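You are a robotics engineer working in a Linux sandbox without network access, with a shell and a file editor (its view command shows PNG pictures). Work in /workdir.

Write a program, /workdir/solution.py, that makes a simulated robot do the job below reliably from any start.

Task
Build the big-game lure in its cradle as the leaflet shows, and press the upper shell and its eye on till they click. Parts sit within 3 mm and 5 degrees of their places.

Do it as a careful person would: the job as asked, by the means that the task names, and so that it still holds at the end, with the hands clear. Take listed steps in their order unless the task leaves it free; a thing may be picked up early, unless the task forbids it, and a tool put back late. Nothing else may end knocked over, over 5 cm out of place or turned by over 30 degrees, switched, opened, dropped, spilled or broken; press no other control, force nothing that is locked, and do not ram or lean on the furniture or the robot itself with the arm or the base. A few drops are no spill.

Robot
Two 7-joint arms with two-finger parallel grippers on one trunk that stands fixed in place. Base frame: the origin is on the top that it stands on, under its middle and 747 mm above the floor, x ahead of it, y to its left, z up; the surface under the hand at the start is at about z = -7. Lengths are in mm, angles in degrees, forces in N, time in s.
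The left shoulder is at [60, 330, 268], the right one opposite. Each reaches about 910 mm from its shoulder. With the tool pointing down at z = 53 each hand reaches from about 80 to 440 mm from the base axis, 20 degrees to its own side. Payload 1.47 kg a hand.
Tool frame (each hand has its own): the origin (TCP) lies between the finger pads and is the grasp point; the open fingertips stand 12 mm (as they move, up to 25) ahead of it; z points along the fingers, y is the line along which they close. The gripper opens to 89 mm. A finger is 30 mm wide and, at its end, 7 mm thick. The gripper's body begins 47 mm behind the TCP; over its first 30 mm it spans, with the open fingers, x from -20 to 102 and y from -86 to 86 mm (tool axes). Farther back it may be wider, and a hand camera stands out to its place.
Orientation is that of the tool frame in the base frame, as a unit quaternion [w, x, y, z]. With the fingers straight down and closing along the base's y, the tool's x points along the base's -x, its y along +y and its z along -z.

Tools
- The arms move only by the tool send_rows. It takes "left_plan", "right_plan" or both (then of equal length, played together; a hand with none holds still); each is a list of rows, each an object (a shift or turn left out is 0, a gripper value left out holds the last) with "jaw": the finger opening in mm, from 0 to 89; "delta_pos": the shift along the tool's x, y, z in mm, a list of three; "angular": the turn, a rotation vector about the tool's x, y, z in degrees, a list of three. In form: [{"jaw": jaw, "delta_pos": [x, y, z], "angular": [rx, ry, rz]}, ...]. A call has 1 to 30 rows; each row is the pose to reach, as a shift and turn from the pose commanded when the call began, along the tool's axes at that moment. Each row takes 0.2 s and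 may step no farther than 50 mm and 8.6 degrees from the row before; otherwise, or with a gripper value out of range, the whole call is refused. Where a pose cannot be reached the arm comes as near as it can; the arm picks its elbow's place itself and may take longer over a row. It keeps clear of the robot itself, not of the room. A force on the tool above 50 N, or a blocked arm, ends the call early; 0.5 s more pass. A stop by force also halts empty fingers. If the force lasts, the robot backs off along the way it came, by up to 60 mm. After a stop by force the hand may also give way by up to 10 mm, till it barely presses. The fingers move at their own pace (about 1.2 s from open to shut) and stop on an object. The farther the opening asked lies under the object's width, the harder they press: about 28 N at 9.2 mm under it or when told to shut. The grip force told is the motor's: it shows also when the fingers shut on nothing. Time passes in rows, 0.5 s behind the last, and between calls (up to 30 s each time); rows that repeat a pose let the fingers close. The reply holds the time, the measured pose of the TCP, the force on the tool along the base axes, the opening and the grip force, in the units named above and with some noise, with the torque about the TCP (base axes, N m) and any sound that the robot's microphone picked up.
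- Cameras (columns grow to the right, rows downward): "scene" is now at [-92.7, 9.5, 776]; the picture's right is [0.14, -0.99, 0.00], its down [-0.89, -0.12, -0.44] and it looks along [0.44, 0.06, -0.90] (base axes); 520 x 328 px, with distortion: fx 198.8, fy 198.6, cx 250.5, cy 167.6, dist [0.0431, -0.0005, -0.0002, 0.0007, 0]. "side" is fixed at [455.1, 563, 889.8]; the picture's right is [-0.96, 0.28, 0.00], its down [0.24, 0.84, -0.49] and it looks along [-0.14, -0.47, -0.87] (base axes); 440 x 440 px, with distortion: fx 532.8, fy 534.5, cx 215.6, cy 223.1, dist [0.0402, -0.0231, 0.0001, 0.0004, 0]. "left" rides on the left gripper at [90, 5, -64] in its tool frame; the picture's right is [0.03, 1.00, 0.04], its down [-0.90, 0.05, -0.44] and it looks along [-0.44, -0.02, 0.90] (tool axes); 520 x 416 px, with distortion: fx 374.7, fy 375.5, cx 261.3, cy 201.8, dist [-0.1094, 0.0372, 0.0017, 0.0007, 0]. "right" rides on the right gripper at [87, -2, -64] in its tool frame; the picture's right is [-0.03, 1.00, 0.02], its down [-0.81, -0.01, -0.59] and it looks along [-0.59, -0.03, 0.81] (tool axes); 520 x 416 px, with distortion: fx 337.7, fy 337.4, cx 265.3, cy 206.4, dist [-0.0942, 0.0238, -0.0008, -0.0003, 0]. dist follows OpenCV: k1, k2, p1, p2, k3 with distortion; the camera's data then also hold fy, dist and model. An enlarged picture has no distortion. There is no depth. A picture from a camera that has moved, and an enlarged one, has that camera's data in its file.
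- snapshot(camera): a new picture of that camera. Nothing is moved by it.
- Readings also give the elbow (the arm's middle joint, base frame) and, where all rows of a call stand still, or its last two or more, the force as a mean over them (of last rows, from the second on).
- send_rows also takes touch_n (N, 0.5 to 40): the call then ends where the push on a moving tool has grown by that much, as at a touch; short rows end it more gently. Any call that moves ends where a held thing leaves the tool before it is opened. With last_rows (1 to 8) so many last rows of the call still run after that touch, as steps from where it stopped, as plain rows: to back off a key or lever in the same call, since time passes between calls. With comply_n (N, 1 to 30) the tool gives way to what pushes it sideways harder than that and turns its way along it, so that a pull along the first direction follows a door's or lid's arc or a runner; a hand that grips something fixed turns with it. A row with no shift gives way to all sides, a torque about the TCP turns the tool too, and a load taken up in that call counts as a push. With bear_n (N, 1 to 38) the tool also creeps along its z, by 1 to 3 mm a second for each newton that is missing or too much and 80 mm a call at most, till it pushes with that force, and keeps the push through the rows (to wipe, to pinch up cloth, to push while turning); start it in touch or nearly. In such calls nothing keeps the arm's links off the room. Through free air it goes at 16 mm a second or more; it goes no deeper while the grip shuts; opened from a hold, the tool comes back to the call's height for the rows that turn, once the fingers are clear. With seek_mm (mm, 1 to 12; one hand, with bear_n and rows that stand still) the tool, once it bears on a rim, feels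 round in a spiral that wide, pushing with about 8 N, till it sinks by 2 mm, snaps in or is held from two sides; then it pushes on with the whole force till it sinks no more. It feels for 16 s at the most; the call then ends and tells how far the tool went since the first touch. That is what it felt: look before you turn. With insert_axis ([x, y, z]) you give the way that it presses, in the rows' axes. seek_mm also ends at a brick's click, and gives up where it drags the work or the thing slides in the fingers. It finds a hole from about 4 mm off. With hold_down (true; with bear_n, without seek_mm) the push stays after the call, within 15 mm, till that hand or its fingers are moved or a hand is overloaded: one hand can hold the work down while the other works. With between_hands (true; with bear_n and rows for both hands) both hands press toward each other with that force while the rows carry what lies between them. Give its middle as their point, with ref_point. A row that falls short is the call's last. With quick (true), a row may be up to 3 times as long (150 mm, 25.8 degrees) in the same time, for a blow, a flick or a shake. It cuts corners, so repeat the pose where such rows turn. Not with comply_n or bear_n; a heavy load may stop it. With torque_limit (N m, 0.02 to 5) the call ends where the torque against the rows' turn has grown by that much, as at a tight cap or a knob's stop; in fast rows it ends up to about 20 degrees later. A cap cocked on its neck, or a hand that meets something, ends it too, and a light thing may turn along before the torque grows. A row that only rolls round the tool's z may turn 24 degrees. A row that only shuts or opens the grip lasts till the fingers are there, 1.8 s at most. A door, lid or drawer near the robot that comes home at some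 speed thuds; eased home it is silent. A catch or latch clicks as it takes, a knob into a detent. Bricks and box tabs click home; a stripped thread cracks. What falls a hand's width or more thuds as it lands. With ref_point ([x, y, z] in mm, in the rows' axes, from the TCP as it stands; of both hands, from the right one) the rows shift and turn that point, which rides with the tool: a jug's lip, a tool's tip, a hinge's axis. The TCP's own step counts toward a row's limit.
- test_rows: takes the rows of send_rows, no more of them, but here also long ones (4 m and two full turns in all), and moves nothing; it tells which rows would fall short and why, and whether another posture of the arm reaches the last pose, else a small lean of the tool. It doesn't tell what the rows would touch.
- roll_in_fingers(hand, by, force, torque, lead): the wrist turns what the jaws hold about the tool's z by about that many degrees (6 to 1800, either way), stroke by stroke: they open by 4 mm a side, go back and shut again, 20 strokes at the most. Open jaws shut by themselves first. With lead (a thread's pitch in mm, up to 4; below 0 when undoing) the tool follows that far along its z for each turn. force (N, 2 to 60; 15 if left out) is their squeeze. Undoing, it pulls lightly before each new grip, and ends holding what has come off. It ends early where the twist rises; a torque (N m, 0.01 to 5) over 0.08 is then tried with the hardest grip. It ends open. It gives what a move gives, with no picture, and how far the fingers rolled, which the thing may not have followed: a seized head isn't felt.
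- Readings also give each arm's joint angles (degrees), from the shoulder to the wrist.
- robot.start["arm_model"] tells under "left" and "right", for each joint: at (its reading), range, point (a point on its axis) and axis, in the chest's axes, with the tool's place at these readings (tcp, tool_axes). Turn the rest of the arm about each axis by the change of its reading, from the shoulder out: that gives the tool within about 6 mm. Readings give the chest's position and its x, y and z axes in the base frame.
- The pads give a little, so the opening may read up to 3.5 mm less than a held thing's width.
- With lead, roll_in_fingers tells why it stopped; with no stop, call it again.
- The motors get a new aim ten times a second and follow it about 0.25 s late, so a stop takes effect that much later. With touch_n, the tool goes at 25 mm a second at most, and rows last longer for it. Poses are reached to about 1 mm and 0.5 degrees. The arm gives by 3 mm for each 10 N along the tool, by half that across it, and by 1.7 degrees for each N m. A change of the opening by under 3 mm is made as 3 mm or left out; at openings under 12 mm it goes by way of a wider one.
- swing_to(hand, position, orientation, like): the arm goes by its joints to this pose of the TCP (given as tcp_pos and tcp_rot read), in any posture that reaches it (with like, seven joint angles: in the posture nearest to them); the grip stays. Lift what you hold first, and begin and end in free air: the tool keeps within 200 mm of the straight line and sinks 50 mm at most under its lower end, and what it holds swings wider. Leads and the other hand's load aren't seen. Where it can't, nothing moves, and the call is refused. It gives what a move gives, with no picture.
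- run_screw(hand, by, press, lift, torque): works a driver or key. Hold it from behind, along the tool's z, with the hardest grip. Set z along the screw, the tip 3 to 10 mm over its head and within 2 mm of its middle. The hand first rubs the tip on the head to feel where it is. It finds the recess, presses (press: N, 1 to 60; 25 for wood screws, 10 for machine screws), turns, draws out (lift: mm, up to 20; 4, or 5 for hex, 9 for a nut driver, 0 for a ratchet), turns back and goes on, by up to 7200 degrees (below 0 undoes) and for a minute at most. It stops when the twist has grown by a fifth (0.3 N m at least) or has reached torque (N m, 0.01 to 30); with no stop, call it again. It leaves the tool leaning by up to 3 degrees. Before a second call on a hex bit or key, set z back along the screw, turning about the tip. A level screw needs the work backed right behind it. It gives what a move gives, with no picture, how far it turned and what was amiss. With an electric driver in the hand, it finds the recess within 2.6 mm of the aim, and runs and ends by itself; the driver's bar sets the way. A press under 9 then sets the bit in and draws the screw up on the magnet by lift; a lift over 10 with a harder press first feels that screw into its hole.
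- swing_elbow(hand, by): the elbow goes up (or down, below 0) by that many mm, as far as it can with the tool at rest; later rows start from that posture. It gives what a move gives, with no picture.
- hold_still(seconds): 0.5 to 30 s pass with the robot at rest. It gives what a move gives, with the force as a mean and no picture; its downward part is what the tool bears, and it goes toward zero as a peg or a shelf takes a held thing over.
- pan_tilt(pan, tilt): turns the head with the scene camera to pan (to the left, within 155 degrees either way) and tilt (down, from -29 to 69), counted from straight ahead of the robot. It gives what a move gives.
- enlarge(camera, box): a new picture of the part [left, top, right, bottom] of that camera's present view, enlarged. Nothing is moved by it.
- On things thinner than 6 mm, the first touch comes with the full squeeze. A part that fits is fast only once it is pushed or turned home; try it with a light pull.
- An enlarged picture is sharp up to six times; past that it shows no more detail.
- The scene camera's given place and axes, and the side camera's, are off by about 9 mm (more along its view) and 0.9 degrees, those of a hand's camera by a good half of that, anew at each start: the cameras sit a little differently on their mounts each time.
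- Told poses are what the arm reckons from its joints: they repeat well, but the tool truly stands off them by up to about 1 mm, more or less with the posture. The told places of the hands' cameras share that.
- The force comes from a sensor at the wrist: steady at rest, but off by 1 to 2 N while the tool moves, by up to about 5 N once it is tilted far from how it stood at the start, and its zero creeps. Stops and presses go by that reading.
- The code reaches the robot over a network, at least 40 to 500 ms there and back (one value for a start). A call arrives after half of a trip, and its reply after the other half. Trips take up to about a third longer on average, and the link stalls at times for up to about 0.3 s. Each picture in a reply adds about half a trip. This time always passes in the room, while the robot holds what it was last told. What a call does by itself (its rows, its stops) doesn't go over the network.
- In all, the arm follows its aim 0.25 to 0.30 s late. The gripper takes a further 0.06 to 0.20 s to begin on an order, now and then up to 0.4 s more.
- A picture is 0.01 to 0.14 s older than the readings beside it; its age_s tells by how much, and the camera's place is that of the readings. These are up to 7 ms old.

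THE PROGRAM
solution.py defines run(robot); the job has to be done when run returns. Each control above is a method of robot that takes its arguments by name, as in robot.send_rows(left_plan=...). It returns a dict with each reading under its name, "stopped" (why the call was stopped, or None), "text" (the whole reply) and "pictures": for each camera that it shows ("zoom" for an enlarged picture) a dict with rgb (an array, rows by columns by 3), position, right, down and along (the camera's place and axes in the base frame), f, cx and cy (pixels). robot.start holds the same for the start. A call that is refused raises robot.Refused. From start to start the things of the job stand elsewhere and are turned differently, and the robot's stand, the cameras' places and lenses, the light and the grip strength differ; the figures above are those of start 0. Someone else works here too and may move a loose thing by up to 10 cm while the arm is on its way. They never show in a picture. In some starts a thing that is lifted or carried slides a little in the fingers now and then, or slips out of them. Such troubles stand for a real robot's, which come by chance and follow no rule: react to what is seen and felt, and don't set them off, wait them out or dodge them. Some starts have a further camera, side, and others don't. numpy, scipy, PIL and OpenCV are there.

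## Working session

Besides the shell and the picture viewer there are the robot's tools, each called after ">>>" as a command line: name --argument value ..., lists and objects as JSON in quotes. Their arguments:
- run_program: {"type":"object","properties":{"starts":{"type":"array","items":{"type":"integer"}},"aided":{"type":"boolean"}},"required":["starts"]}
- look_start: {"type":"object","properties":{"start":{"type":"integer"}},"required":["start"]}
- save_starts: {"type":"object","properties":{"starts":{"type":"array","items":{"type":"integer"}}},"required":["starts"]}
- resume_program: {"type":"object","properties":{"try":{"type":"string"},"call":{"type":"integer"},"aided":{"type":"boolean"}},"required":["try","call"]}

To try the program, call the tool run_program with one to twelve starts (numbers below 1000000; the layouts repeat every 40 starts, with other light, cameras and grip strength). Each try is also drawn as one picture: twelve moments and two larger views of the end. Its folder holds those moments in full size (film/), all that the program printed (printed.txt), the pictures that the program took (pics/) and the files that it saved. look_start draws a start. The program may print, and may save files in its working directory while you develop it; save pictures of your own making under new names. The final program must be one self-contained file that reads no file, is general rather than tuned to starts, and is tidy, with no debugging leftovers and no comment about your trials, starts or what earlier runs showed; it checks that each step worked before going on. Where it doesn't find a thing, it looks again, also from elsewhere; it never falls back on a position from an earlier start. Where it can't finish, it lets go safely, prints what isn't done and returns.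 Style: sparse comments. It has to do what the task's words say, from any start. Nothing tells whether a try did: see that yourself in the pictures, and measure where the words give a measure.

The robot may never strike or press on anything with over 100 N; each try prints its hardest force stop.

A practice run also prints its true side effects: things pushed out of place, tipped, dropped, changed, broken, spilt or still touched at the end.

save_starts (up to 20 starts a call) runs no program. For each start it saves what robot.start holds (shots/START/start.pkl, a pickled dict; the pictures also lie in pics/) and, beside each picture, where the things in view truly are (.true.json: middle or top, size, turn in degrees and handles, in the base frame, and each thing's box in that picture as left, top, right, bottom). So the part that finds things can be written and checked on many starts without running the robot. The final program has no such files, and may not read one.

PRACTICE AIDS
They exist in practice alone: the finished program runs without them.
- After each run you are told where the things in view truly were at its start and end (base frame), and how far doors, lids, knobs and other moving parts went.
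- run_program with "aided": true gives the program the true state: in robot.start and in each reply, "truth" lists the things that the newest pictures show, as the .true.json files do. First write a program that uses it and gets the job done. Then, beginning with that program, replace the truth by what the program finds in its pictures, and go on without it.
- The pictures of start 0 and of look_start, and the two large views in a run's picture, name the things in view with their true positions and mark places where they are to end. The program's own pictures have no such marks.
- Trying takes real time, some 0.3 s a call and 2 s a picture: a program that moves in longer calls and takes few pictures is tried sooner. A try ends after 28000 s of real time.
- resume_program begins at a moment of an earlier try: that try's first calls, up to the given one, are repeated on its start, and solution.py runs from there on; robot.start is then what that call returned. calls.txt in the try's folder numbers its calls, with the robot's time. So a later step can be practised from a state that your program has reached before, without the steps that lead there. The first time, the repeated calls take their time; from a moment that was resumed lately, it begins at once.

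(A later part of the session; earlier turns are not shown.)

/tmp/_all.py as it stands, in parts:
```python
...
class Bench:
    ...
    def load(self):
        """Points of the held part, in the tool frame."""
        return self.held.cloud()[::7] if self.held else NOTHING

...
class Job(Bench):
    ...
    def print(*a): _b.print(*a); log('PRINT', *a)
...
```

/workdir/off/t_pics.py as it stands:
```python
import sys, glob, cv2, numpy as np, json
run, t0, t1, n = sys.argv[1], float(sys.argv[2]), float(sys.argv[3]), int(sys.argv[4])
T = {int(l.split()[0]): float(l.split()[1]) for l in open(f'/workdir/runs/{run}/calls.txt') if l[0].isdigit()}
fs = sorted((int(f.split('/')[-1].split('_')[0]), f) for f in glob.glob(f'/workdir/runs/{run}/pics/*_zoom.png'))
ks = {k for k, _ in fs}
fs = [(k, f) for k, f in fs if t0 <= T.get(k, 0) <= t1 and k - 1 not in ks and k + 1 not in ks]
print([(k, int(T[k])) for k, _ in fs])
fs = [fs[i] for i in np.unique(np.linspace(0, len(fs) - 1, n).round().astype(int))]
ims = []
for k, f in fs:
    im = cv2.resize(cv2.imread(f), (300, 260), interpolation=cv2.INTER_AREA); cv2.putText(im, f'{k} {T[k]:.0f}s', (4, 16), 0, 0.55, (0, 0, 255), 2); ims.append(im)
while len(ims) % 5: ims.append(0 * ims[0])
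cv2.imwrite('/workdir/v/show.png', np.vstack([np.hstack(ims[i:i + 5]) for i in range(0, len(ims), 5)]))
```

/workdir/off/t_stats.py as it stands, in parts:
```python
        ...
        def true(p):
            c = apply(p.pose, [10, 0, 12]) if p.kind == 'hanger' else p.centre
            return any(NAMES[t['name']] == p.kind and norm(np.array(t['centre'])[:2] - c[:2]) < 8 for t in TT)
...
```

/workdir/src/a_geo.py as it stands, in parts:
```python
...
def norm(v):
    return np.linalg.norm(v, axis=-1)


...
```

```bash
cd /workdir && sed -n '/^def wooden/,/^def raised_ground/p' src/b_vision.py; sed -n 258,275p src/d_4job.py; python3 off/t_pics.py 031_start2013 700 1450 20
```

```text
def wooden(rgb):
    r, g, b = np.moveaxis(rgb, -1, 0)
    return ~green(rgb) & (g > 0.58 * r) & (g > 65) & (b < 0.88 * g)


def difference(rgb, other):
    """How much two colours differ in hue, and in brightness."""
    r, g, b = np.moveaxis(np.log((rgb.clip(0) + 10) / (other.clip(0) + 10)), -1, 0)
    return np.hypot(r - g, 0.7 * (b - g)), np.abs(g)


def kinds_coloured(colour):
    """The kinds of fitting that may have this colour."""
    r, g, b = colour + 3
    yellow = b < 0.6 * g and 0.4 * r < g < 1.4 * r
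    allowed = {"weight": yellow or min(r, g) > 215, "eye": yellow, "lip": b < 0.62 * g and 0.35 * r < g < 0.8 * r,
               "rattle": g < 0.68 * r and g - b < 0.3 * r, "hanger": g < 125 and 0.7 * r < g < 1.5 * r and b > 0.42 * g}
    return [kind for kind in allowed if allowed[kind]]


def has_its_colour(part, view, blockers):
    body = apply(part.pose, part.shape.solids[0].cloud(3))
    seen = view.shows(body, blockers)
    if seen.mean() < 0.5:
        return False
    colour = np.median(view.colours(body[seen]), axis=0)
    hue, tone = np.median(difference(colour, view.colours(circle(part.shape.radius + 6, *part.centre))), axis=1)
    return part.kind in kinds_coloured(colour) and (tone > 0.25 if part.kind == "hanger" else hue > 0.2)


def rests(kind):
    """The ways in which a part of this kind may lie on level ground, each with the yaws worth trying."""
    full, upright, fallen = range(0, 360, 8), np.eye(4), turn(x=90)
    ways = {"hanger": [(upright, full), (fallen, full)], "eye": [(upright, [0]), (fallen, full), (turn(x=180), [0])],
            "lip": [(upright, full), (turn(y=-7), full), (fallen, full)]}
    return ways.get(kind, [(upright, [0]), (fallen, full[:23])])


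def readings_at(pixel, kind, shape, view, level, known, may_lean):
    """Parts of this kind that might explain the spot at the pixel, each with how well it does."""
    spot = view.on_level(view.rays(pixel), level)
    blockers = solids_of([part for part in known if norm(part.centre - spot) < 55 + part.shape.radius])

    def readings(poses, radius, sigmas, reaches):
        for pose in match(shape, poses, view, radius, 0.7, 3, blockers):
            pose, share = fit(shape, pose, [view], sigmas, reaches, blockers=blockers)
            if pose[2, 2] < 0 and kind != "eye":
                pose = nudged(pose, np.r_[0, 0, 0, 180 * pose[:3, 0]], apply(pose, shape.centre))
            if has_its_colour(Part(kind, shape, pose), view, blockers):
                yield Part(kind, shape, pose), share

    level_ones = []
    for rest, yaws in rests(kind):
        rest = rest @ shift(*-shape.centre)
        spot = view.on_level(view.rays(pixel), level + 4 * (kind == "eye") - apply(rest, shape.cloud)[:, 2].min())
        level_ones += readings([shift(*spot) @ turn(z=yaw) @ rest for yaw in yaws], 32 if kind == "lip" else 12,
                               [5, 5, 4, 2, 2, 5], (2, 1.4, 1, 0.6))
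    found = [(part, share - (0.05 if kind in ("eye", "lip") else 0.1) * part.lying) for part, share in level_ones]
    for part, share in sorted(level_ones, key=lambda entry: -entry[1])[:3]:
        if may_lean and share > 0.3 and surest(found)[1] < 0.72:
            tilts = grid((0, -20, 20, -40, 40), (0, -20, 20, -40, 40), (0, -12, 12))
            poses = [nudged(part.pose, np.r_[0, 0, 0, tilt], part.centre) for tilt in tilts]
            found += [(other, merit - (0.06 if kind == "lip" else 0.14))
                      for other, merit in readings(poses, 12, [5, 5, 8, 8, 8, 8], (3, 2, 2, 1.4, 1, 0.6))]
    return found


def standing_out(flat, shells):
    """How much each cell of a plan in mm differs from the ground around it; long or large things don't count."""
    hue, tone = difference(flat, cv2.medianBlur(flat.clip(0, 255).astype(np.uint8), 71).astype(np.float32))
    contrast = cv2.GaussianBlur(cv2.medianBlur(hue + 0.6 * tone, 5), (0, 0), 3)
    ends = circle(40, 40, 40)[:24, :2].round().astype(int).tolist()
    lines = [cv2.line(np.zeros((81, 81), np.uint8), (x, y), (80 - x, 80 - y), 1) for x, y in ends]
    contrast -= np.max([cv2.morphologyEx(contrast, cv2.MORPH_OPEN, line) for line in lines], axis=0)
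    return contrast * ~grown(flat.max(2) < 2, 8) * ~grown(grown(~green(flat) & ~wooden(flat) & ~shells, -20), 34)


def coincide(part, other, view):
    """Whether the two parts are two readings of one thing in the view."""
    apart = part.centre - other.centre
    return norm(apart) < 25 and norm(np.cross(apart, unit(part.centre - view.eye))) < 10


def find_fittings(shapes, view, table, level_at, known, lost):
    """Fittings of these shapes, other than the known parts, each with how well it fits. Lost kinds may lie any way."""
    middle = view.on_level(view.rays(view.size / 2), table + 18)
    flat, points = view.plan(middle, min(300, view.size[0] * view.pixel_size(middle)), 1.0)
    coarse = view.on_level(points[::2, ::2] - view.eye, table + 28)
    free = view.shows(coarse.reshape(-1, 3), grow=4).reshape(coarse.shape[:2])
    pixels = view.project(points)
    columns, rows = np.moveaxis(np.clip(pixels, 0, view.size - 1).astype(int), 2, 0)
    shells = sum((part.silhouette(view)[rows, columns] for part in known if "shell" in part.kind), 0 * rows) > 0
    contrast = standing_out(flat, shells) * free.repeat(2, 0).repeat(2, 1)[:len(flat), :len(flat)]
    found, explained = {}, [part for part in known if "shell" not in part.kind]
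    for _ in range(40):
        while explained:
            contrast *= ~grown(explained.pop().silhouette(view)[rows, columns], 4)
        cell = np.unravel_index(contrast.argmax(), contrast.shape)
        if contrast[cell] < 0.2:
            break
        colours = view.colours(circle(4, *points[cell], 6))
        kinds = sorted({kind for colour in [flat[cell], *colours] for kind in kinds_coloured(colour) if kind in shapes})
        part, share = surest(reading for kind in kinds for reading in readings_at(
            pixels[cell], kind, shapes[kind], view, level_at(points[cell]), [*known, *found], kind in lost))
        log(seen=(part, share, contrast[cell], _))
        if share > 0.62 and not any(coincide(part, other, view) for other in [*known, *found]):
            found[part] = share
            explained.append(part)
        contrast *= norm(points - points[cell]) > (5 if explained else 11)
    return found


def find_shell(kind, shape, view, level):
    """The shell in the view, also where it leans over the edge of something, and how well it fits."""
    middle = view.on_level(view.rays(view.size / 2), level + SHELL_HEIGHT / 2)
    poses = [shift(*middle) @ turn(z=yaw) @ shift(*-shape.centre) for yaw in np.arange(0, 360, 1.5)]
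    fits = []
    for pose in match(shape, poses, view, 260, 1.8, keep=4):
        for roll in (0, -10, 10, -20, 20):
            leaning = [pose @ turn(z=yaw) @ turn(roll, pitch) for yaw in (-2, 0, 2, 180) for pitch in (-3, 0, 3)]
            fits.append(best_fit(shape, match(shape, leaning, view, 25, 1.2), [view], [10, 10, 10, 8, 8, 3],
                                 reaches=(3, 2, 1.5, 1, 0.7, 0.5)))
    pose, share = surest(fits)
    return Part(kind, shape, pose), share


def with_ring(shape, pose, views, blockers=(), within=180):
    """A hanger's pose, turned about its axis if the views show its ring elsewhere, and how clearly they show it."""
    if not len(shape.wire):
        return pose, 1.0
    poses = [pose @ turn(z=yaw) for yaw in (0, *range(-within, within, 2))]
    points = np.concatenate([apply(turned, shape.wire[:, :3]) for turned in poses])
    tangents = np.concatenate([shape.wire[:, 3:6] @ turned[:3, :3].T for turned in poses])
    total = count = 0
    for view in views:
        across = unit(np.cross(tangents, points - view.eye)) * shape.wire[0, 9]
        colours = view.sample(view.project(np.array([points + d * across for d in (-1.9, 1.9, -0.6, 0, 0.6)])))
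        ridge = np.minimum(norm(colours[2:] - colours[0]), norm(colours[2:] - colours[1])).max(0)
        ridge = np.clip((ridge - 0.5 * norm(colours[0] - colours[1]) - 4) / 25, 0, 1).reshape(len(poses), -1)
        seen = view.shows(points, [*blockers, (shape.solids[0], pose)], 2).reshape(len(poses), -1)
        total, count = total + (ridge * seen).sum(1), count + seen.sum(1)
    scores = total / (count + 10)
    best = scores.argmax() if scores.max() > max(0.38, scores[0] + 0.15) else 0
    return poses[best], scores[best]


def relocate(part, views, blockers):
    """The pose of a part that lies about where it was thought to, and how well it fits the views."""
    shape = part.shape
    yaws = np.arange(-2, 3) * (1 if shape.large else 4)
    turned = [nudged(part.pose, np.r_[0, 0, 0, 0, 0, yaw], part.centre) for yaw in yaws]
    sigmas, reaches = [3, 3, 3, 2, 2, 3], (2.5, 2, 1.4, 1, 0.6)
    weight, pull, along_sights = 0.01 * np.eye(3), 0.01 * part.centre, []
    for view in views:
        pose, _ = best_fit(shape, match(shape, turned, view, 12, 0.7, 1, blockers), [view], sigmas,
                           reaches=reaches, blockers=blockers)
        if pose is None:
            return part.pose, 0.0
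        sight = unit(apply(pose, shape.centre) - view.eye)
        across = np.eye(3) - np.outer(sight, sight)
        weight, pull = weight + across, pull + across @ view.eye
        along_sights += [shift(*(depth * sight)) @ pose for depth in range(-8, 9, 4)]
    pose = shift(*(np.linalg.solve(weight, pull) - apply(pose, shape.centre))) @ pose
    pose, share = fit(shape, pose, views, sigmas, blockers=blockers)
    if share < 0.7 and len(views) > 1:
        other, merit = best_fit(shape, along_sights, views, sigmas, blockers=blockers)
        pose = other if merit > share + 0.06 else pose
    return fit(shape, with_ring(shape, pose, views, blockers)[0], views, [1, 1, 1, 1, 1, 3], blockers=blockers)


def bumps_around(part, others, view, level):
    """Points on the rings and blocks that the board has near the part."""
    flat, points = view.plan(np.array([*part.centre[:2], level + 2]), part.shape.radius + 22, 0.7)
    free = view.shows(points.reshape(-1, 3), solids_of([part, *others]), 1.5).reshape(flat.shape[:2])
    slope = np.hypot(*np.gradient(np.log(flat.clip(0).sum(2) + 30)))
    return points[(slope > 0.07) & grown(free & ~green(flat), -3)]


def boards_beside(part, others, views, level):
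    """Points on the boards that stand near a part on the mat."""
    steps = np.arange(-1, 1, 0.03) * (part.shape.radius + 22)
    points = grid(part.centre[0] + steps, part.centre[1] + steps, [level])
    seen = np.array([view.shows(points, solids_of([part, *others], True), 2) for view in views])
    wood = np.array([wooden(view.colours(points)) for view in views])
    boards = (seen.any(0) & (wood | ~seen).all(0)).reshape(len(steps), -1)
    return points[grown(grown(boards, -1.5), 1.5).ravel()]


def raised_ground(view, table, parts):
            if more > share + 0.12:
                found, share = slid, more
        if held.kind == "hanger":
            found, share = fit(shape, with_ring(shape, found, [view], within=40)[0], [view], sigmas, axes=axes)
        log('held', held.kind[:5], share, view.tool[:3, :3].T @ (apply(found, shape.centre) - apply(pose, shape.centre)), view.tool[:3, :3].T @ rotvec(found @ inv(pose)), 'y', apply(inv(view.tool) @ found, shape.centre)[1])
        if share < 0.4:
            log('lost', view=view, parts=[self.part(held.kind, pose)], scale=self.scale)
            raise Trouble(f"the {held.kind} is not in the hand as it should be")
        held.pose = inv(view.tool) @ found
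        return self.part(held.kind, found)

    def sight(self, place):
        """Looks at the held part and its place together; tells whether the place was seen."""
        reach = self.held.shape.radius + 8
        points = np.r_[apply(self.arm.pose, around(self.held.centre, reach)),
                       around((self.lure @ place)[:3, 3], reach + 21)]
        view = self.look(points, 1 + self.held.shape.large)
        return self.sight_work(view, [self.sight_held(view)])
[(418, 709), (423, 715), (445, 772), (451, 782), (454, 788), (476, 827), (481, 842), (488, 845), (513, 895), (516, 896), (544, 964), (548, 966), (571, 1007), (574, 1014), (581, 1018), (609, 1075), (612, 1077), (637, 1123), (640, 1127), (647, 1131), (675, 1185), (678, 1191), (709, 1246), (712, 1254), (719, 1258), (722, 1276), (750, 1324), (753, 1329), (781, 1380), (785, 1385), (798, 1406), (811, 1426), (814, 1430)]
```

View /workdir/v/show.png

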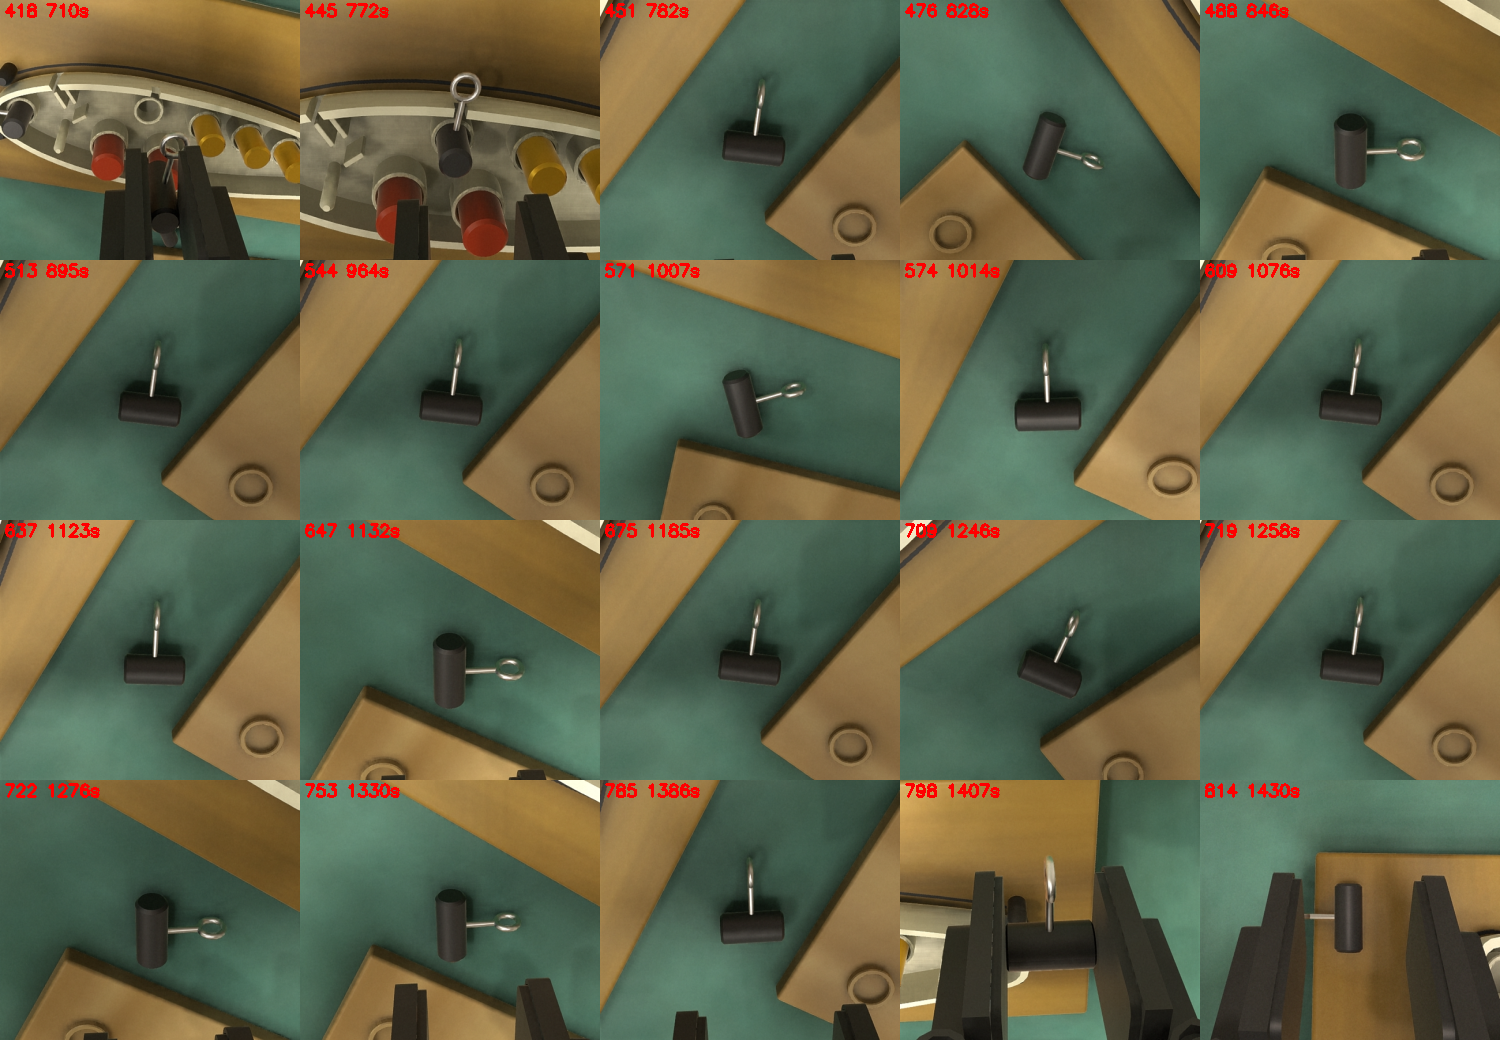

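```bash
cd /workdir && grep -n "^BOARD_HEIGHT\|^CYLINDERS\|^CRADLE_\|^SHELL_" src/a_geo.py; cat off/t_met.py | head -30; python3 - <<'E'
import json,glob
t=json.load(open('shots/3/pics/000_scene.true.json'))
t=t if isinstance(t,list) else t.get('things',t)
for x in t:
    if 'board' in x['name']: print(x)
E
cat > off/t_weight.py <<'E'
import pickle, glob, numpy as np
np.set_printoptions(suppress=True, precision=2, linewidth=200)
rows=[]
for f in sorted(glob.glob('/workdir/runs/0[23][2489]_*/calls.pkl')):
    calls=[c for c in pickle.load(open(f,'rb'))[2] if c['name']!='test_rows' and 'after' in c]
    for i,c in enumerate(calls):
        if c['name']!='send_rows': continue
        side='left' if 'left_plan' in c['args'] else 'right'
        p=c['args'][side+'_plan']
        if len(p)==4 and list(p[0])==['jaw'] and i+1<len(calls):
            up=calls[i+1]
            if up['after'].get('stopped') or len(up['args'].get(side+'_plan',[]))<3: continue
            P=np.array(up['after'][side+'_tcp_pos'])
            for j in range(i-1,i-8,-1):
                if np.linalg.norm(np.array(calls[j]['after'][side+'_tcp_pos'])-P)<3:
                    rows.append([c['after'][side+'_opening'],*(np.array(up['after'][side+'_ft_force'])-calls[j]['after'][side+'_ft_force']),*(np.array(up['after'][side+'_wrist_torque'])-calls[j]['after'][side+'_wrist_torque'])]); break
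rows=np.array(rows); print(len(rows))
for lo,hi in ((0,4),(4,9),(9,30),(30,70)):
    r=rows[(rows[:,0]>=lo)&(rows[:,0]<hi)]
    print(lo,hi,len(r),'mean',r.mean(0),'sd',r.std(0),'min',r.min(0),'max',r.max(0))
E
python3 off/t_weight.py
```

```text
82:SHELL_HEIGHT = 17.0
83:SHELL_FLOOR = -14.1
85:CRADLE_HEIGHT = 20.0
86:CRADLE_TOP = np.array([(-135, -71), (135, 54)])
87:BOARD_HEIGHT = 9.0
96:CYLINDERS = {"weight": (6.5, 26.0, 1.0), "rattle": (8.0, 26.0, 1.2), "hanger": (5.5, 23.5, 1.0)}
import pickle, glob, numpy as np, sys, re
for d in sorted(glob.glob(f'runs/{sys.argv[1]}*')):
    L = open(d + '/log.txt').read().splitlines(); C = [c for c in pickle.load(open(d + '/calls.pkl', 'rb'))[2] if c['name'] != 'test_rows' and 'after' in c]
    for i, l in enumerate(L):
        if sys.argv[2] in l and 'PRINT' in l:
            t = float(l.split()[0]); pl = [x for x in L[:i] if ' plan ' in x and 'tool' in x][-1]; ex = [x for x in L[:i] if 'examine' in x][-1]
            side = 'left' if ' left ' in pl else 'right'; c = min(C, key=lambda c: abs(c['after']['t'] - t)); a = c['after']
            tool = np.array(re.search(r'tool \[(.*?)\|', pl).group(1).split(), float)
            print(d[5:], t, 'v' + ex.split()[2], l.split()[-1], 'grip', re.search(r'grip \[(.*?)\]', pl).group(1), 'off', (a[side + '_tcp_pos'] - tool).round(1), 'F', c['before'][side + '_ft_force'], a[side + '_ft_force'], 'op', a[side + '_opening'], str(a['stopped'])[:18], len(c['args'].get(side + '_plan', [])))
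332
0 4 27 mean [ 2.99 -0.11  0.04 -0.12 -0.   -0.01  0.  ] sd [0.19 0.17 0.23 0.22 0.03 0.03 0.01] min [ 2.7  -0.5  -0.4  -0.7  -0.09 -0.07 -0.02] max [3.3  0.3  0.6  0.4  0.06 0.03 0.02]/workdir/off/t_weight.py:20: RuntimeWarning: Mean of empty slice.
  print(lo,hi,len(r),'mean',r.mean(0),'sd',r.std(0),'min',r.min(0),'max',r.max(0))
numpy/_core/_methods.py:136: RuntimeWarning: invalid value encountered in divide
  ret = um.true_divide(
numpy/_core/_methods.py:222: RuntimeWarning: Degrees of freedom <= 0 for slice
  ret = _var(a, axis=axis, dtype=dtype, out=out, ddof=ddof,
numpy/_core/_methods.py:180: RuntimeWarning: invalid value encountered in divide
  arrmean = um.true_divide(arrmean, div, out=arrmean,
numpy/_core/_methods.py:211: RuntimeWarning: invalid value encountered in divide
  ret = um.true_divide(
Traceback (most recent call last):
  File "/workdir/off/t_weight.py", line 20, in <module>
    print(lo,hi,len(r),'mean',r.mean(0),'sd',r.std(0),'min',r.min(0),'max',r.max(0))
                                                            ~~~~~^^^
ValueError: zero-size array to reduction operation minimum which has no identity
```

```bash
cd /workdir && sed -i 's/((0,4),(4,9),(9,30),(30,70))/((0,4),(9,30),(30,70))/' off/t_weight.py && python3 off/t_weight.py; grep -h -A14 'fittings board' shots/0/pics/000_scene.true.json | tr -d ' \n' | cut -c1-600
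```

```text
332
0 4 27 mean [ 2.99 -0.11  0.04 -0.12 -0.   -0.01  0.  ] sd [0.19 0.17 0.23 0.22 0.03 0.03 0.01] min [ 2.7  -0.5  -0.4  -0.7  -0.09 -0.07 -0.02] max [3.3  0.3  0.6  0.4  0.06 0.03 0.02]
9 30 248 mean [12.99 -0.02  0.03 -0.17 -0.   -0.   -0.  ] sd [2.21 0.2  0.19 0.23 0.03 0.03 0.01] min [ 9.5  -0.5  -0.5  -0.9  -0.1  -0.08 -0.03] max [24.4   0.5   0.6   0.6   0.07  0.07  0.02]
30 70 57 mean [54.35 -0.05 -0.03 -0.51  0.   -0.01 -0.  ] sd [2.93 0.18 0.23 0.25 0.03 0.03 0.01] min [49.3  -0.4  -0.7  -1.   -0.06 -0.06 -0.06] max [59.5   0.4   0.4   0.3   0.1   0.06  0.02]
{"time_s":0.0,"things":[{"name":"lurecradle","centre":[272.0,32.0,9.0],"size":[265.0,123.0,31.0],"yaw":127.0,"tilt":0,"foot_top_z":[-7.0,24.0],"box":[226,148,292,198]},{"name":"lowerlureshell","centre":[301.0,335.0,14.0],"size":[206.0,55.0,25.0],"yaw":-110.0,"tilt":0,"foot_top_z":[2.0,26.0],"box":[173,145,213,168]},{"name":"brassweight","centre":[215.0,-185.0,6.0],"size":[13.0,13.0,26.0],"yaw":-118.0,"tilt":0,"foot_top_z":[-7.0,18.0]},{"name":"brassweight","centre":[266.0,-243.0,14.0],"size":[13.0,13.0,26.0],"yaw":98.0,"tilt":0,"foot_top_z":[2.0,27.0]},{"name":"brassweight","centre":[205.0,-34
```

```bash
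cd /workdir && grep -h " gripped " runs/0{2[2-9],32}_*/log.txt | awk '{d=$3-$4; w=int($4/4)*4; n[w]++; s[w]+=d; q[w]+=d*d; if(!(w in mx)||d>mx[w])mx[w]=d; if(!(w in mn)||d<mn[w])mn[w]=d; if(d>1.5)c[w]++} END{for(w in n) printf "%d n=%d mean %.2f sd %.2f min %.1f max %.1f over1.5:%d\n", w,n[w],s[w]/n[w],sqrt(q[w]/n[w]-(s[w]/n[w])^2),mn[w],mx[w],c[w]}' | sort -n; for f in runs/0{2[0-9],32}_*/log.txt; do awk -v f=$f '/ plan /{k=$3} / gripped /{ if (k=="lip" && $4>20) print f, $1, $3, $4, $3-$4}' $f; done
```

```text
0 n=72 mean 0.24 sd 0.09 min -0.1 max 0.4 over1.5:0
8 n=198 mean -0.26 sd 1.35 min -11.7 max 0.3 over1.5:0
12 n=362 mean -0.29 sd 1.67 min -15.2 max 2.5 over1.5:1
16 n=69 mean -0.41 sd 2.02 min -17.0 max 0.2 over1.5:0
20 n=3 mean 0.13 sd 0.11 min -0.0 max 0.2 over1.5:0
24 n=7 mean 0.17 sd 0.11 min -0.1 max 0.2 over1.5:0
28 n=3 mean 0.32 sd 0.09 min 0.2 max 0.4 over1.5:0
32 n=1 mean 0.13 sd 0.00 min 0.1 max 0.1 over1.5:0
48 n=23 mean -0.38 sd 0.88 min -2.5 max 0.4 over1.5:0
52 n=56 mean -2.41 sd 9.65 min -52.3 max 0.3 over1.5:0
56 n=56 mean -0.53 sd 1.41 min -4.6 max 0.5 over1.5:0
runs/020_start14/log.txt 457 0.00 52.75 -52.75
runs/020_start14/log.txt 494 0.00 52.75 -52.75
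runs/020_start14/log.txt 537 49.60 52.75 -3.15
runs/020_start18/log.txt 413 31.90 31.85 0.05
runs/020_start18/log.txt 448 50.40 52.88 -2.48
runs/020_start18/log.txt 545 31.90 31.85 0.05
runs/020_start18/log.txt 579 50.70 52.88 -2.18
runs/020_start30/log.txt 415 0.00 51.43 -51.43
runs/020_start30/log.txt 464 2.10 51.43 -49.33
runs/020_start36/log.txt 498 53.00 56.30 -3.3
runs/020_start8/log.txt 524 33.20 32.95 0.25
runs/021_start1/log.txt 1332 54.10 55.47 -1.37
runs/021_start19/log.txt 879 0.00 52.28 -52.28
runs/021_start19/log.txt 943 49.90 52.28 -2.38
runs/021_start5/log.txt 1541 36.00 35.61 0.39
runs/021_start5/log.txt 1783 36.00 35.61 0.39
runs/021_start5/log.txt 1837 58.40 59.13 -0.73
runs/022_start107/log.txt 1110 59.20 59.55 -0.35
runs/022_start107/log.txt 1207 36.00 35.87 0.13
runs/022_start107/log.txt 1252 58.80 59.55 -0.75
runs/022_start123/log.txt 1299 31.70 31.48 0.22
runs/022_start123/log.txt 1354 0.00 52.27 -52.27
runs/022_start123/log.txt 1427 0.00 52.27 -52.27
runs/022_start123/log.txt 1498 50.60 52.27 -1.67
runs/022_start123/log.txt 1641 51.20 52.27 -1.07
runs/022_start144/log.txt 1158 58.40 58.88 -0.48
runs/022_start158/log.txt 1670 53.20 53.88 -0.68
runs/023_start179/log.txt 808 50.50 52.23 -1.73
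runs/023_start179/log.txt 848 50.50 52.23 -1.73
runs/023_start179/log.txt 1208 50.50 52.23 -1.73
runs/023_start202/log.txt 1116 50.40 52.55 -2.15
runs/023_start202/log.txt 1315 51.90 52.55 -0.65
runs/023_start202/log.txt 1456 32.10 31.66 0.44
runs/023_start202/log.txt 1533 51.20 52.55 -1.35
runs/023_start215/log.txt 1781 58.40 58.97 -0.57
runs/023_start229/log.txt 934 50.70 51.21 -0.51
runs/023_start229/log.txt 990 49.20 51.31 -2.11
runs/023_start229/log.txt 1134 31.20 30.90 0.3
runs/023_start229/log.txt 1187 50.10 51.31 -1.21
runs/029_start1027/log.txt 705 59.20 59.76 -0.56
runs/032_start3002/log.txt 872 52.00 52.47 -0.47
runs/032_start3002/log.txt 942 50.00 52.47 -2.47
runs/032_start3002/log.txt 1022 50.40 52.47 -2.07
runs/032_start3002/log.txt 1189 52.00 52.38 -0.38
runs/032_start3002/log.txt 1356 51.20 52.47 -1.27
```

```bash
cd /workdir && for f in runs/0{2[2-9],32}_*/log.txt; do awk -v f=$f '/ plan /{k=$3} / gripped /{ if ($3-$4>1) print f, k, $1, $3, $4, $3-$4}' $f; done; awk '$1>=790 && $1<=1450' runs/032_start3002/log.txt | grep -v "feel\|survey\| work " | cut -c1-190
```

```text
runs/023_start164/log.txt weight 321 16.30 13.76 2.54
791   view 65 examine lip 0.67 [304.25 -328.10 22.18|-0.4 0.2 -100.2] moved [ 1.05 -0.29  1.25] foot 8.83
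791 plan lip right 2.11 tool [298.94 -358.48 51.36|-179.6 -10.2 79.7] grip [30.74 -0.00 29.28|180.0 -10.0 180.0] put [240.14 -69.48 62.37|180.0 -10.0 27.9]
804 gripped 2.80 2.61 from 18.61 off [0.27 0.21 0.31|-0.1 -0.1 -0.5] [0.4 0.6 0.2]
805 REPLY {'stopped': 'stopped in row 6 (right hand): the held thing left the tool; the commanded pose is now the measured one'}
805 PRINT Trying again: the part slipped out of the fingers.
813 loose [('eye', 180, -361, 14), ('lipL', 275, -336, 7), ('upp', 387, 383, 12)]
813 plan lip right 27.83 tool [278.30 -337.11 34.51|178.9 -24.0 166.5] grip [23.72 -24.59 12.88|180.0 45.0 -90.0] put [316.46 -127.90 45.93|-170.1 44.6 -34.7]
852   view 67 examine lip 0.76 [287.30 -314.89 9.51|-72.4 -0.9 -103.4] moved [ 6.5  -2.12  2.93] foot 5.82
857   view 68 examine lip 0.79 [287.29 -313.44 12.20|-73.6 0.5 -103.1] moved [0.08 1.42 2.11] foot 8.69
857 plan lip right 28.19 tool [287.11 -338.02 39.20|179.4 -28.6 167.1] grip [23.72 -24.59 12.88|180.0 45.0 -90.0] put [316.46 -127.90 45.93|-170.1 44.6 -34.7]
872 gripped 52.00 52.47 from 68.47 off [-0.87 -0.05 2.03|-0.2 -0.2 0.1] [0.  0.2 1.1]
874 REPLY {'stopped': 'stopped in row 8 (right hand): the held thing left the tool; the commanded pose is now the measured one'}
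874 PRINT Trying again: the part slipped out of the fingers.
884 loose [('eye', 181, -360, 14), ('lipL', 263, -322, 8), ('upp', 387, 383, 12)]
884 plan lip right 26.35 tool [272.88 -311.45 31.91|-177.0 -49.1 -137.4] grip [23.72 -24.59 12.88|180.0 45.0 -90.0] put [316.46 -127.90 45.93|-170.1 44.6 -34.7]
921   view 70 examine lip 0.79 [247.16 -303.06 7.41|86.4 -0.7 -46.9] moved [ 0.28  1.93 -0.62] foot 6.68
928   view 71 examine lip 0.73 [248.82 -306.01 11.85|85.7 4.6 -45.9] moved [ 1.92 -2.6   2.24] foot 8.50
928 plan lip right 20.04 tool [274.51 -313.98 34.52|180.0 -45.0 -135.7] grip [23.72 -24.59 12.88|180.0 45.0 -90.0] put [316.46 -127.90 45.93|-170.1 44.6 -34.7]
942 gripped 50.00 52.47 from 68.47 off [0.54 -0.08 -0.42|-0.0 0.1 -0.1] [0.4 0.6 0.5]
945 no swing
946 REPLY {'stopped': 'stopped in row 3 (right hand): the held thing left the tool; the commanded pose is now the measured one'}
946 PRINT Trying again: the part slipped out of the fingers.
955 loose [('eye', 181, -363, 15), ('lipL', 275, -261, 6), ('upp', 387, 383, 12)]
955 plan lip right 38.34 tool [273.36 -261.95 32.53|178.2 24.6 54.2] grip [20.09 26.52 -0.00|90.0 0.0 -20.0] put [248.90 71.96 46.49|180.0 20.0 78.3]
992   view 73 examine lip 0.74 [264.44 -280.03 10.89|87.8 4.7 54.9] moved [3.18 0.49 3.12] foot 7.88
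996   view 74 examine lip 0.69 [265.87 -280.89 11.78|-88.2 4.2 54.6] moved [ 1.55 -0.92  1.12] foot 9.32
996 plan lip right 16.30 tool [269.09 -254.14 34.65|180.0 -45.0 -35.5] grip [23.72 -24.59 12.88|180.0 45.0 -90.0] put [316.46 -127.90 45.93|-170.1 44.6 -34.7]
996 no swing
1006   view 75 examine lip 0.81 [265.94 -280.34 11.63|-87.8 5.1 55.0] moved [-0.08  0.63 -0.53] foot 8.34
1006 plan lip right 13.48 tool [268.95 -253.57 34.12|180.0 -45.0 -35.1] grip [23.72 -24.59 12.88|180.0 45.0 -90.0] put [316.46 -127.90 45.93|-170.1 44.6 -34.7]
1022 gripped 50.40 52.47 from 68.47 off [-0.97 0.39 0.75|-0.0 -0.3 0.0] [-0.2  0.1  0.8]
1024 no swing
1028 held lip 0.72 [ 0.76 -0.54  0.71] [-0.17  0.03  0.07] y -0.50
1032 swung [ 13.  -1.   0. 143.  43.  69.  25.] [ 26.  -0. -13. 144.  42.  69.  25.]
1039 lowered True -0.82 [0.57 -0.40 0.68|0.0 -0.1 -0.1] [0.4 0.4 1.2]
1043 plan lip right 7.08 tool [303.78 -105.17 61.16|180.0 -7.0 48.3] grip [34.07 0.00 26.96|180.0 0.0 0.0] put [237.20 -71.03 60.05|-180.0 0.0 -152.1]
1046   view 76 examine lip 0.84 [284.63 -128.10 27.50|-0.5 -7.0 54.1] moved [-0.71  1.36 -2.76] foot 17.01
1050   view 77 examine lip 0.77 [285.66 -128.91 28.24|-0.3 -6.8 54.3] moved [ 0.98 -0.75  0.64] foot 17.75
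1050 plan lip right 7.60 tool [303.41 -103.92 59.02|179.7 -6.8 54.3] grip [34.07 0.00 26.96|180.0 0.0 0.0] put [237.20 -71.03 60.05|-180.0 0.0 -152.1]
1061 gripped 2.80 2.61 from 18.61 off [0.23 0.16 0.25|-0.0 0.3 -0.1] [0.5 0.5 0.3]
1068 held lip 0.34 [-0.   -0.04 -0.  ] [-0.02  0.   -0.03] y -0.04
1068   view 78 lost
1068 PRINT Trying again: the lip is not in the hand as it should be.
1082 lowered True -0.10 [0.00 0.52 0.10|0.2 0.1 -0.1] [0.2 0.3 1. ]
1086 plan lip right 9.57 tool [301.76 -107.11 60.83|179.8 3.1 54.3] grip [30.74 0.00 29.28|180.0 10.0 0.0] put [240.14 -69.48 62.37|-180.0 10.0 -152.1]
1090   view 79 examine lip 0.84 [285.67 -128.96 28.72|-0.4 -6.6 54.6] moved [-0.5   0.23  0.51] foot 18.23
1094   view 80 examine lip 0.70 [285.86 -128.88 28.78|0.1 -7.5 53.8] moved [ 0.42 -0.14  0.45] foot 18.27
1094 plan lip right 9.64 tool [301.61 -107.40 61.83|-179.9 2.5 53.8] grip [30.74 0.00 29.28|180.0 10.0 0.0] put [240.14 -69.48 62.37|-180.0 10.0 -152.1]
1107 gripped 2.80 2.61 from 18.61 off [-0.18 0.25 0.44|0.1 -0.1 -0.3] [0.4 0.7 0.3]
1111 REPLY {'stopped': 'stopped in row 6 (right hand): the held thing left the tool; the commanded pose is now the measured one'}
1111 PRINT Trying again: the part slipped out of the fingers.
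1118 loose [('eye', 182, -365, 15), ('lipL', 304, -87, 16), ('upp', 387, 383, 12)]
1155   view 82 examine lip 0.82 [295.73 -108.35 18.71|-90.5 -1.2 65.2] moved [1.7  0.02 3.03] foot 18.67
1160   view 83 examine lip 0.79 [295.49 -107.90 18.83|-90.0 1.7 65.3] moved [-0.26  0.45 -1.1 ] foot 18.62
1160 plan lip right 27.99 tool [311.76 -89.34 38.49|180.0 0.0 -24.7] grip [23.68 -20.36 -7.00|-90.0 90.0 0.0] put [256.48 74.06 40.33|180.0 0.0 -11.7]
1167   view 84 examine lip 0.75 [295.36 -108.58 18.25|-90.3 -1.0 64.9] moved [-0.   -0.73  0.55] foot 18.27
1171   view 85 examine lip 0.60 [295.61 -107.60 20.12|-95.7 0.6 64.9] moved [0.26 0.98 1.19] foot 18.92
1171 plan lip right 26.17 tool [311.99 -89.12 40.23|180.0 -0.0 -25.1] grip [23.68 -20.36 -7.00|-90.0 90.0 0.0] put [256.48 74.06 40.33|180.0 0.0 -11.7]
1189 gripped 52.00 52.38 from 68.38 off [0.54 -0.28 1.43|0.0 0.1 -0.2] [-0.3 -0.1  4. ]
1194 held lip 0.81 [0.54 0.12 0.9 ] [-0.9   0.37  0.55] y 0.12
1202 lowered True -0.76 [-0.46 0.12 0.76|-0.2 0.1 0.0] [ 0.2 -0.2  1.3]
1211 plan lip left 8.66 tool [237.03 78.12 44.56|-180.0 -45.0 -11.7] grip [23.72 -24.59 12.88|180.0 45.0 -90.0] put [216.57 29.36 45.93|-170.1 44.6 -154.7]
1217   view 86 examine lip 0.61 [241.23 67.96 -11.00|-60.0 -58.5 58.8] moved [ -1.99   3.07 -10.77] foot -14.24
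1225   view 87 examine lip 0.23 [242.05 68.82 -12.25|-61.0 -59.4 61.6] moved [  0.16   7.43 -13.3 ] foot -15.32
1225 PRINT Trying again: the lip is not where it was.
1232 loose [('lipL', 248, 74, 18), ('eye', 182, -365, 15), ('upp', 387, 383, 12)]
1232 plan lip left 29.69 tool [236.24 77.25 42.37|178.5 -44.3 -10.9] grip [23.72 -24.59 12.88|180.0 45.0 -90.0] put [216.57 29.36 45.97|-170.1 44.6 -154.7]
1259   view 89 examine lip 0.71 [241.62 72.44 -14.29|-57.6 -63.3 54.8] moved [ -0.68   6.98 -10.77] foot -17.27
1267   view 90 examine lip 0.16 [241.87 71.27 -13.42|-58.4 -62.9 57.0] moved [  0.2    7.61 -14.46] foot -16.37
1267 PRINT Trying again: the lip is not where it was.
1273 loose [('eye', 182, -365, 15), ('upp', 387, 383, 12)]
1289 loose [('lipL', 249, 74, 18), ('eye', 182, -365, 15), ('upp', 387, 383, 12)]
1289 plan lip left 22.95 tool [236.39 76.09 42.32|-178.3 -49.8 -12.4] grip [23.72 -24.07 13.19|180.0 40.0 -90.0] put [217.05 29.56 46.28|-170.9 39.6 -155.8]
1329   view 93 examine lip 0.57 [243.36 51.33 21.01|-90.7 3.5 77.4] moved [-0.8   0.41  1.35] foot 19.15
1329 no swing
1329 no move [236.39 76.09 101.75|-178.3 -49.8 -12.4] False
1338   view 94 examine lip 0.69 [243.87 51.97 18.90|-90.1 2.3 78.7] moved [-0.03  0.78 -1.6 ] foot 18.14
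1338 plan lip left 19.12 tool [235.57 77.79 42.03|180.0 -50.0 -11.3] grip [23.72 -24.07 13.19|180.0 40.0 -90.0] put [217.05 29.56 46.28|-170.9 39.6 -155.8]
1356 gripped 51.20 52.47 from 68.47 off [0.40 0.26 -0.10|0.0 0.1 -0.1] [ 1.3 -0.8  1.8]
1365 held lip 0.78 [ 0.5  -0.22  0.62] [-0.18 -0.05  0.1 ] y -0.17
1374 lowered True -1.78 [1.31 -0.11 1.26|-0.0 0.0 0.0] [ 1.3 -0.9  1.7]
1378 plan lip left 6.64 tool [242.60 28.98 61.21|180.0 -7.0 -71.7] grip [34.07 0.00 26.96|180.0 0.0 0.0] put [237.20 -71.03 60.09|-180.0 0.0 -152.1]
1382   view 95 examine lip 0.78 [230.56 56.19 26.07|0.8 -7.3 -70.1] moved [-1.84 -1.54 -4.1 ] foot 15.52
1386   view 96 examine lip 0.73 [232.11 56.48 28.45|-0.3 -8.3 -69.6] moved [1.72 0.41 2.79] foot 17.88
1386 plan lip left 7.19 tool [242.63 28.59 60.05|179.7 -8.3 -69.6] grip [34.07 0.00 26.96|180.0 0.0 0.0] put [237.20 -71.03 60.09|-180.0 0.0 -152.1]
1396 gripped 2.80 2.61 from 18.61 off [-0.38 0.01 0.30|0.3 -0.3 -0.1] [ 1.4 -0.9  1.5]
1402 held lip 0.53 [0.01 0.09 0.  ] [-0.02  0.   -0.05] y 0.09
1407 held lip 0.51 [0.01 0.03 0.01] [ 0.01 -0.    0.02] y 0.12
1412 lowered True 0.44 [0.02 -0.35 -0.44|-0.1 -0.0 -0.4] [ 1.4 -0.8  1.9]
1416   view 100 CHECK lip 0.82 1.00 [0.14 0.25 0.42]
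1422   view 102 CHECK weight at -50 mm 0.72 1.00 [0.07 0.11 0.44]
1422   view 103 CHECK weight at -26 mm 0.71 1.00 [0.05 0.09 0.12]
1422   view 104 CHECK weight at -2 mm 0.63 1.00 [0.02 0.1  0.14]
1422   view 105 CHECK rattle at 14 mm 0.86 1.00 [0.04 0.24 0.06]
1422   view 106 CHECK rattle at 44 mm 0.86 1.00 [0.02 0.08 0.54]
1422   view 107 CHECK hanger at 91 mm 0.76 0.67 [0.11 0.1  0.62]
1422   view 108 CHECK hanger at 28 mm 0.73 0.60 [0.28 0.61 0.36]
1422   view 109 CHECK hanger at -91 mm 0.77 0.64 [0.22 0.15 0.07]
1422   view 110 CHECK lip 0.85 1.00 [0.1  0.23 0.27]
1422 plan upper shell left 2.95 tool [387.24 397.94 29.29|-163.2 0.3 108.5] grip [14.19 0.00 25.72|180.0 0.0 0.0] put [283.38 -12.74 58.41|180.0 0.0 -101.9]
1430   view 111 examine upper shell 0.89 [385.22 383.51 5.07|16.6 0.5 108.5] moved [0.47 1.53 0.34] foot -0.14
1435   view 112 examine upper shell 0.89 [385.19 383.75 4.79|16.4 0.5 108.5] moved [-0.06  0.24 -0.28] foot -0.36
1435 plan upper shell left 2.52 tool [387.48 399.72 29.34|-163.6 0.5 108.5] grip [14.19 0.00 25.72|180.0 0.0 0.0] put [283.38 -12.74 58.41|180.0 0.0 -101.9]
1447 gripped 52.80 52.52 from 68.52 off [-0.44 -0.45 -0.35|-0.0 -0.2 -0.2] [ 1.1 -0.9  1.7]
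```

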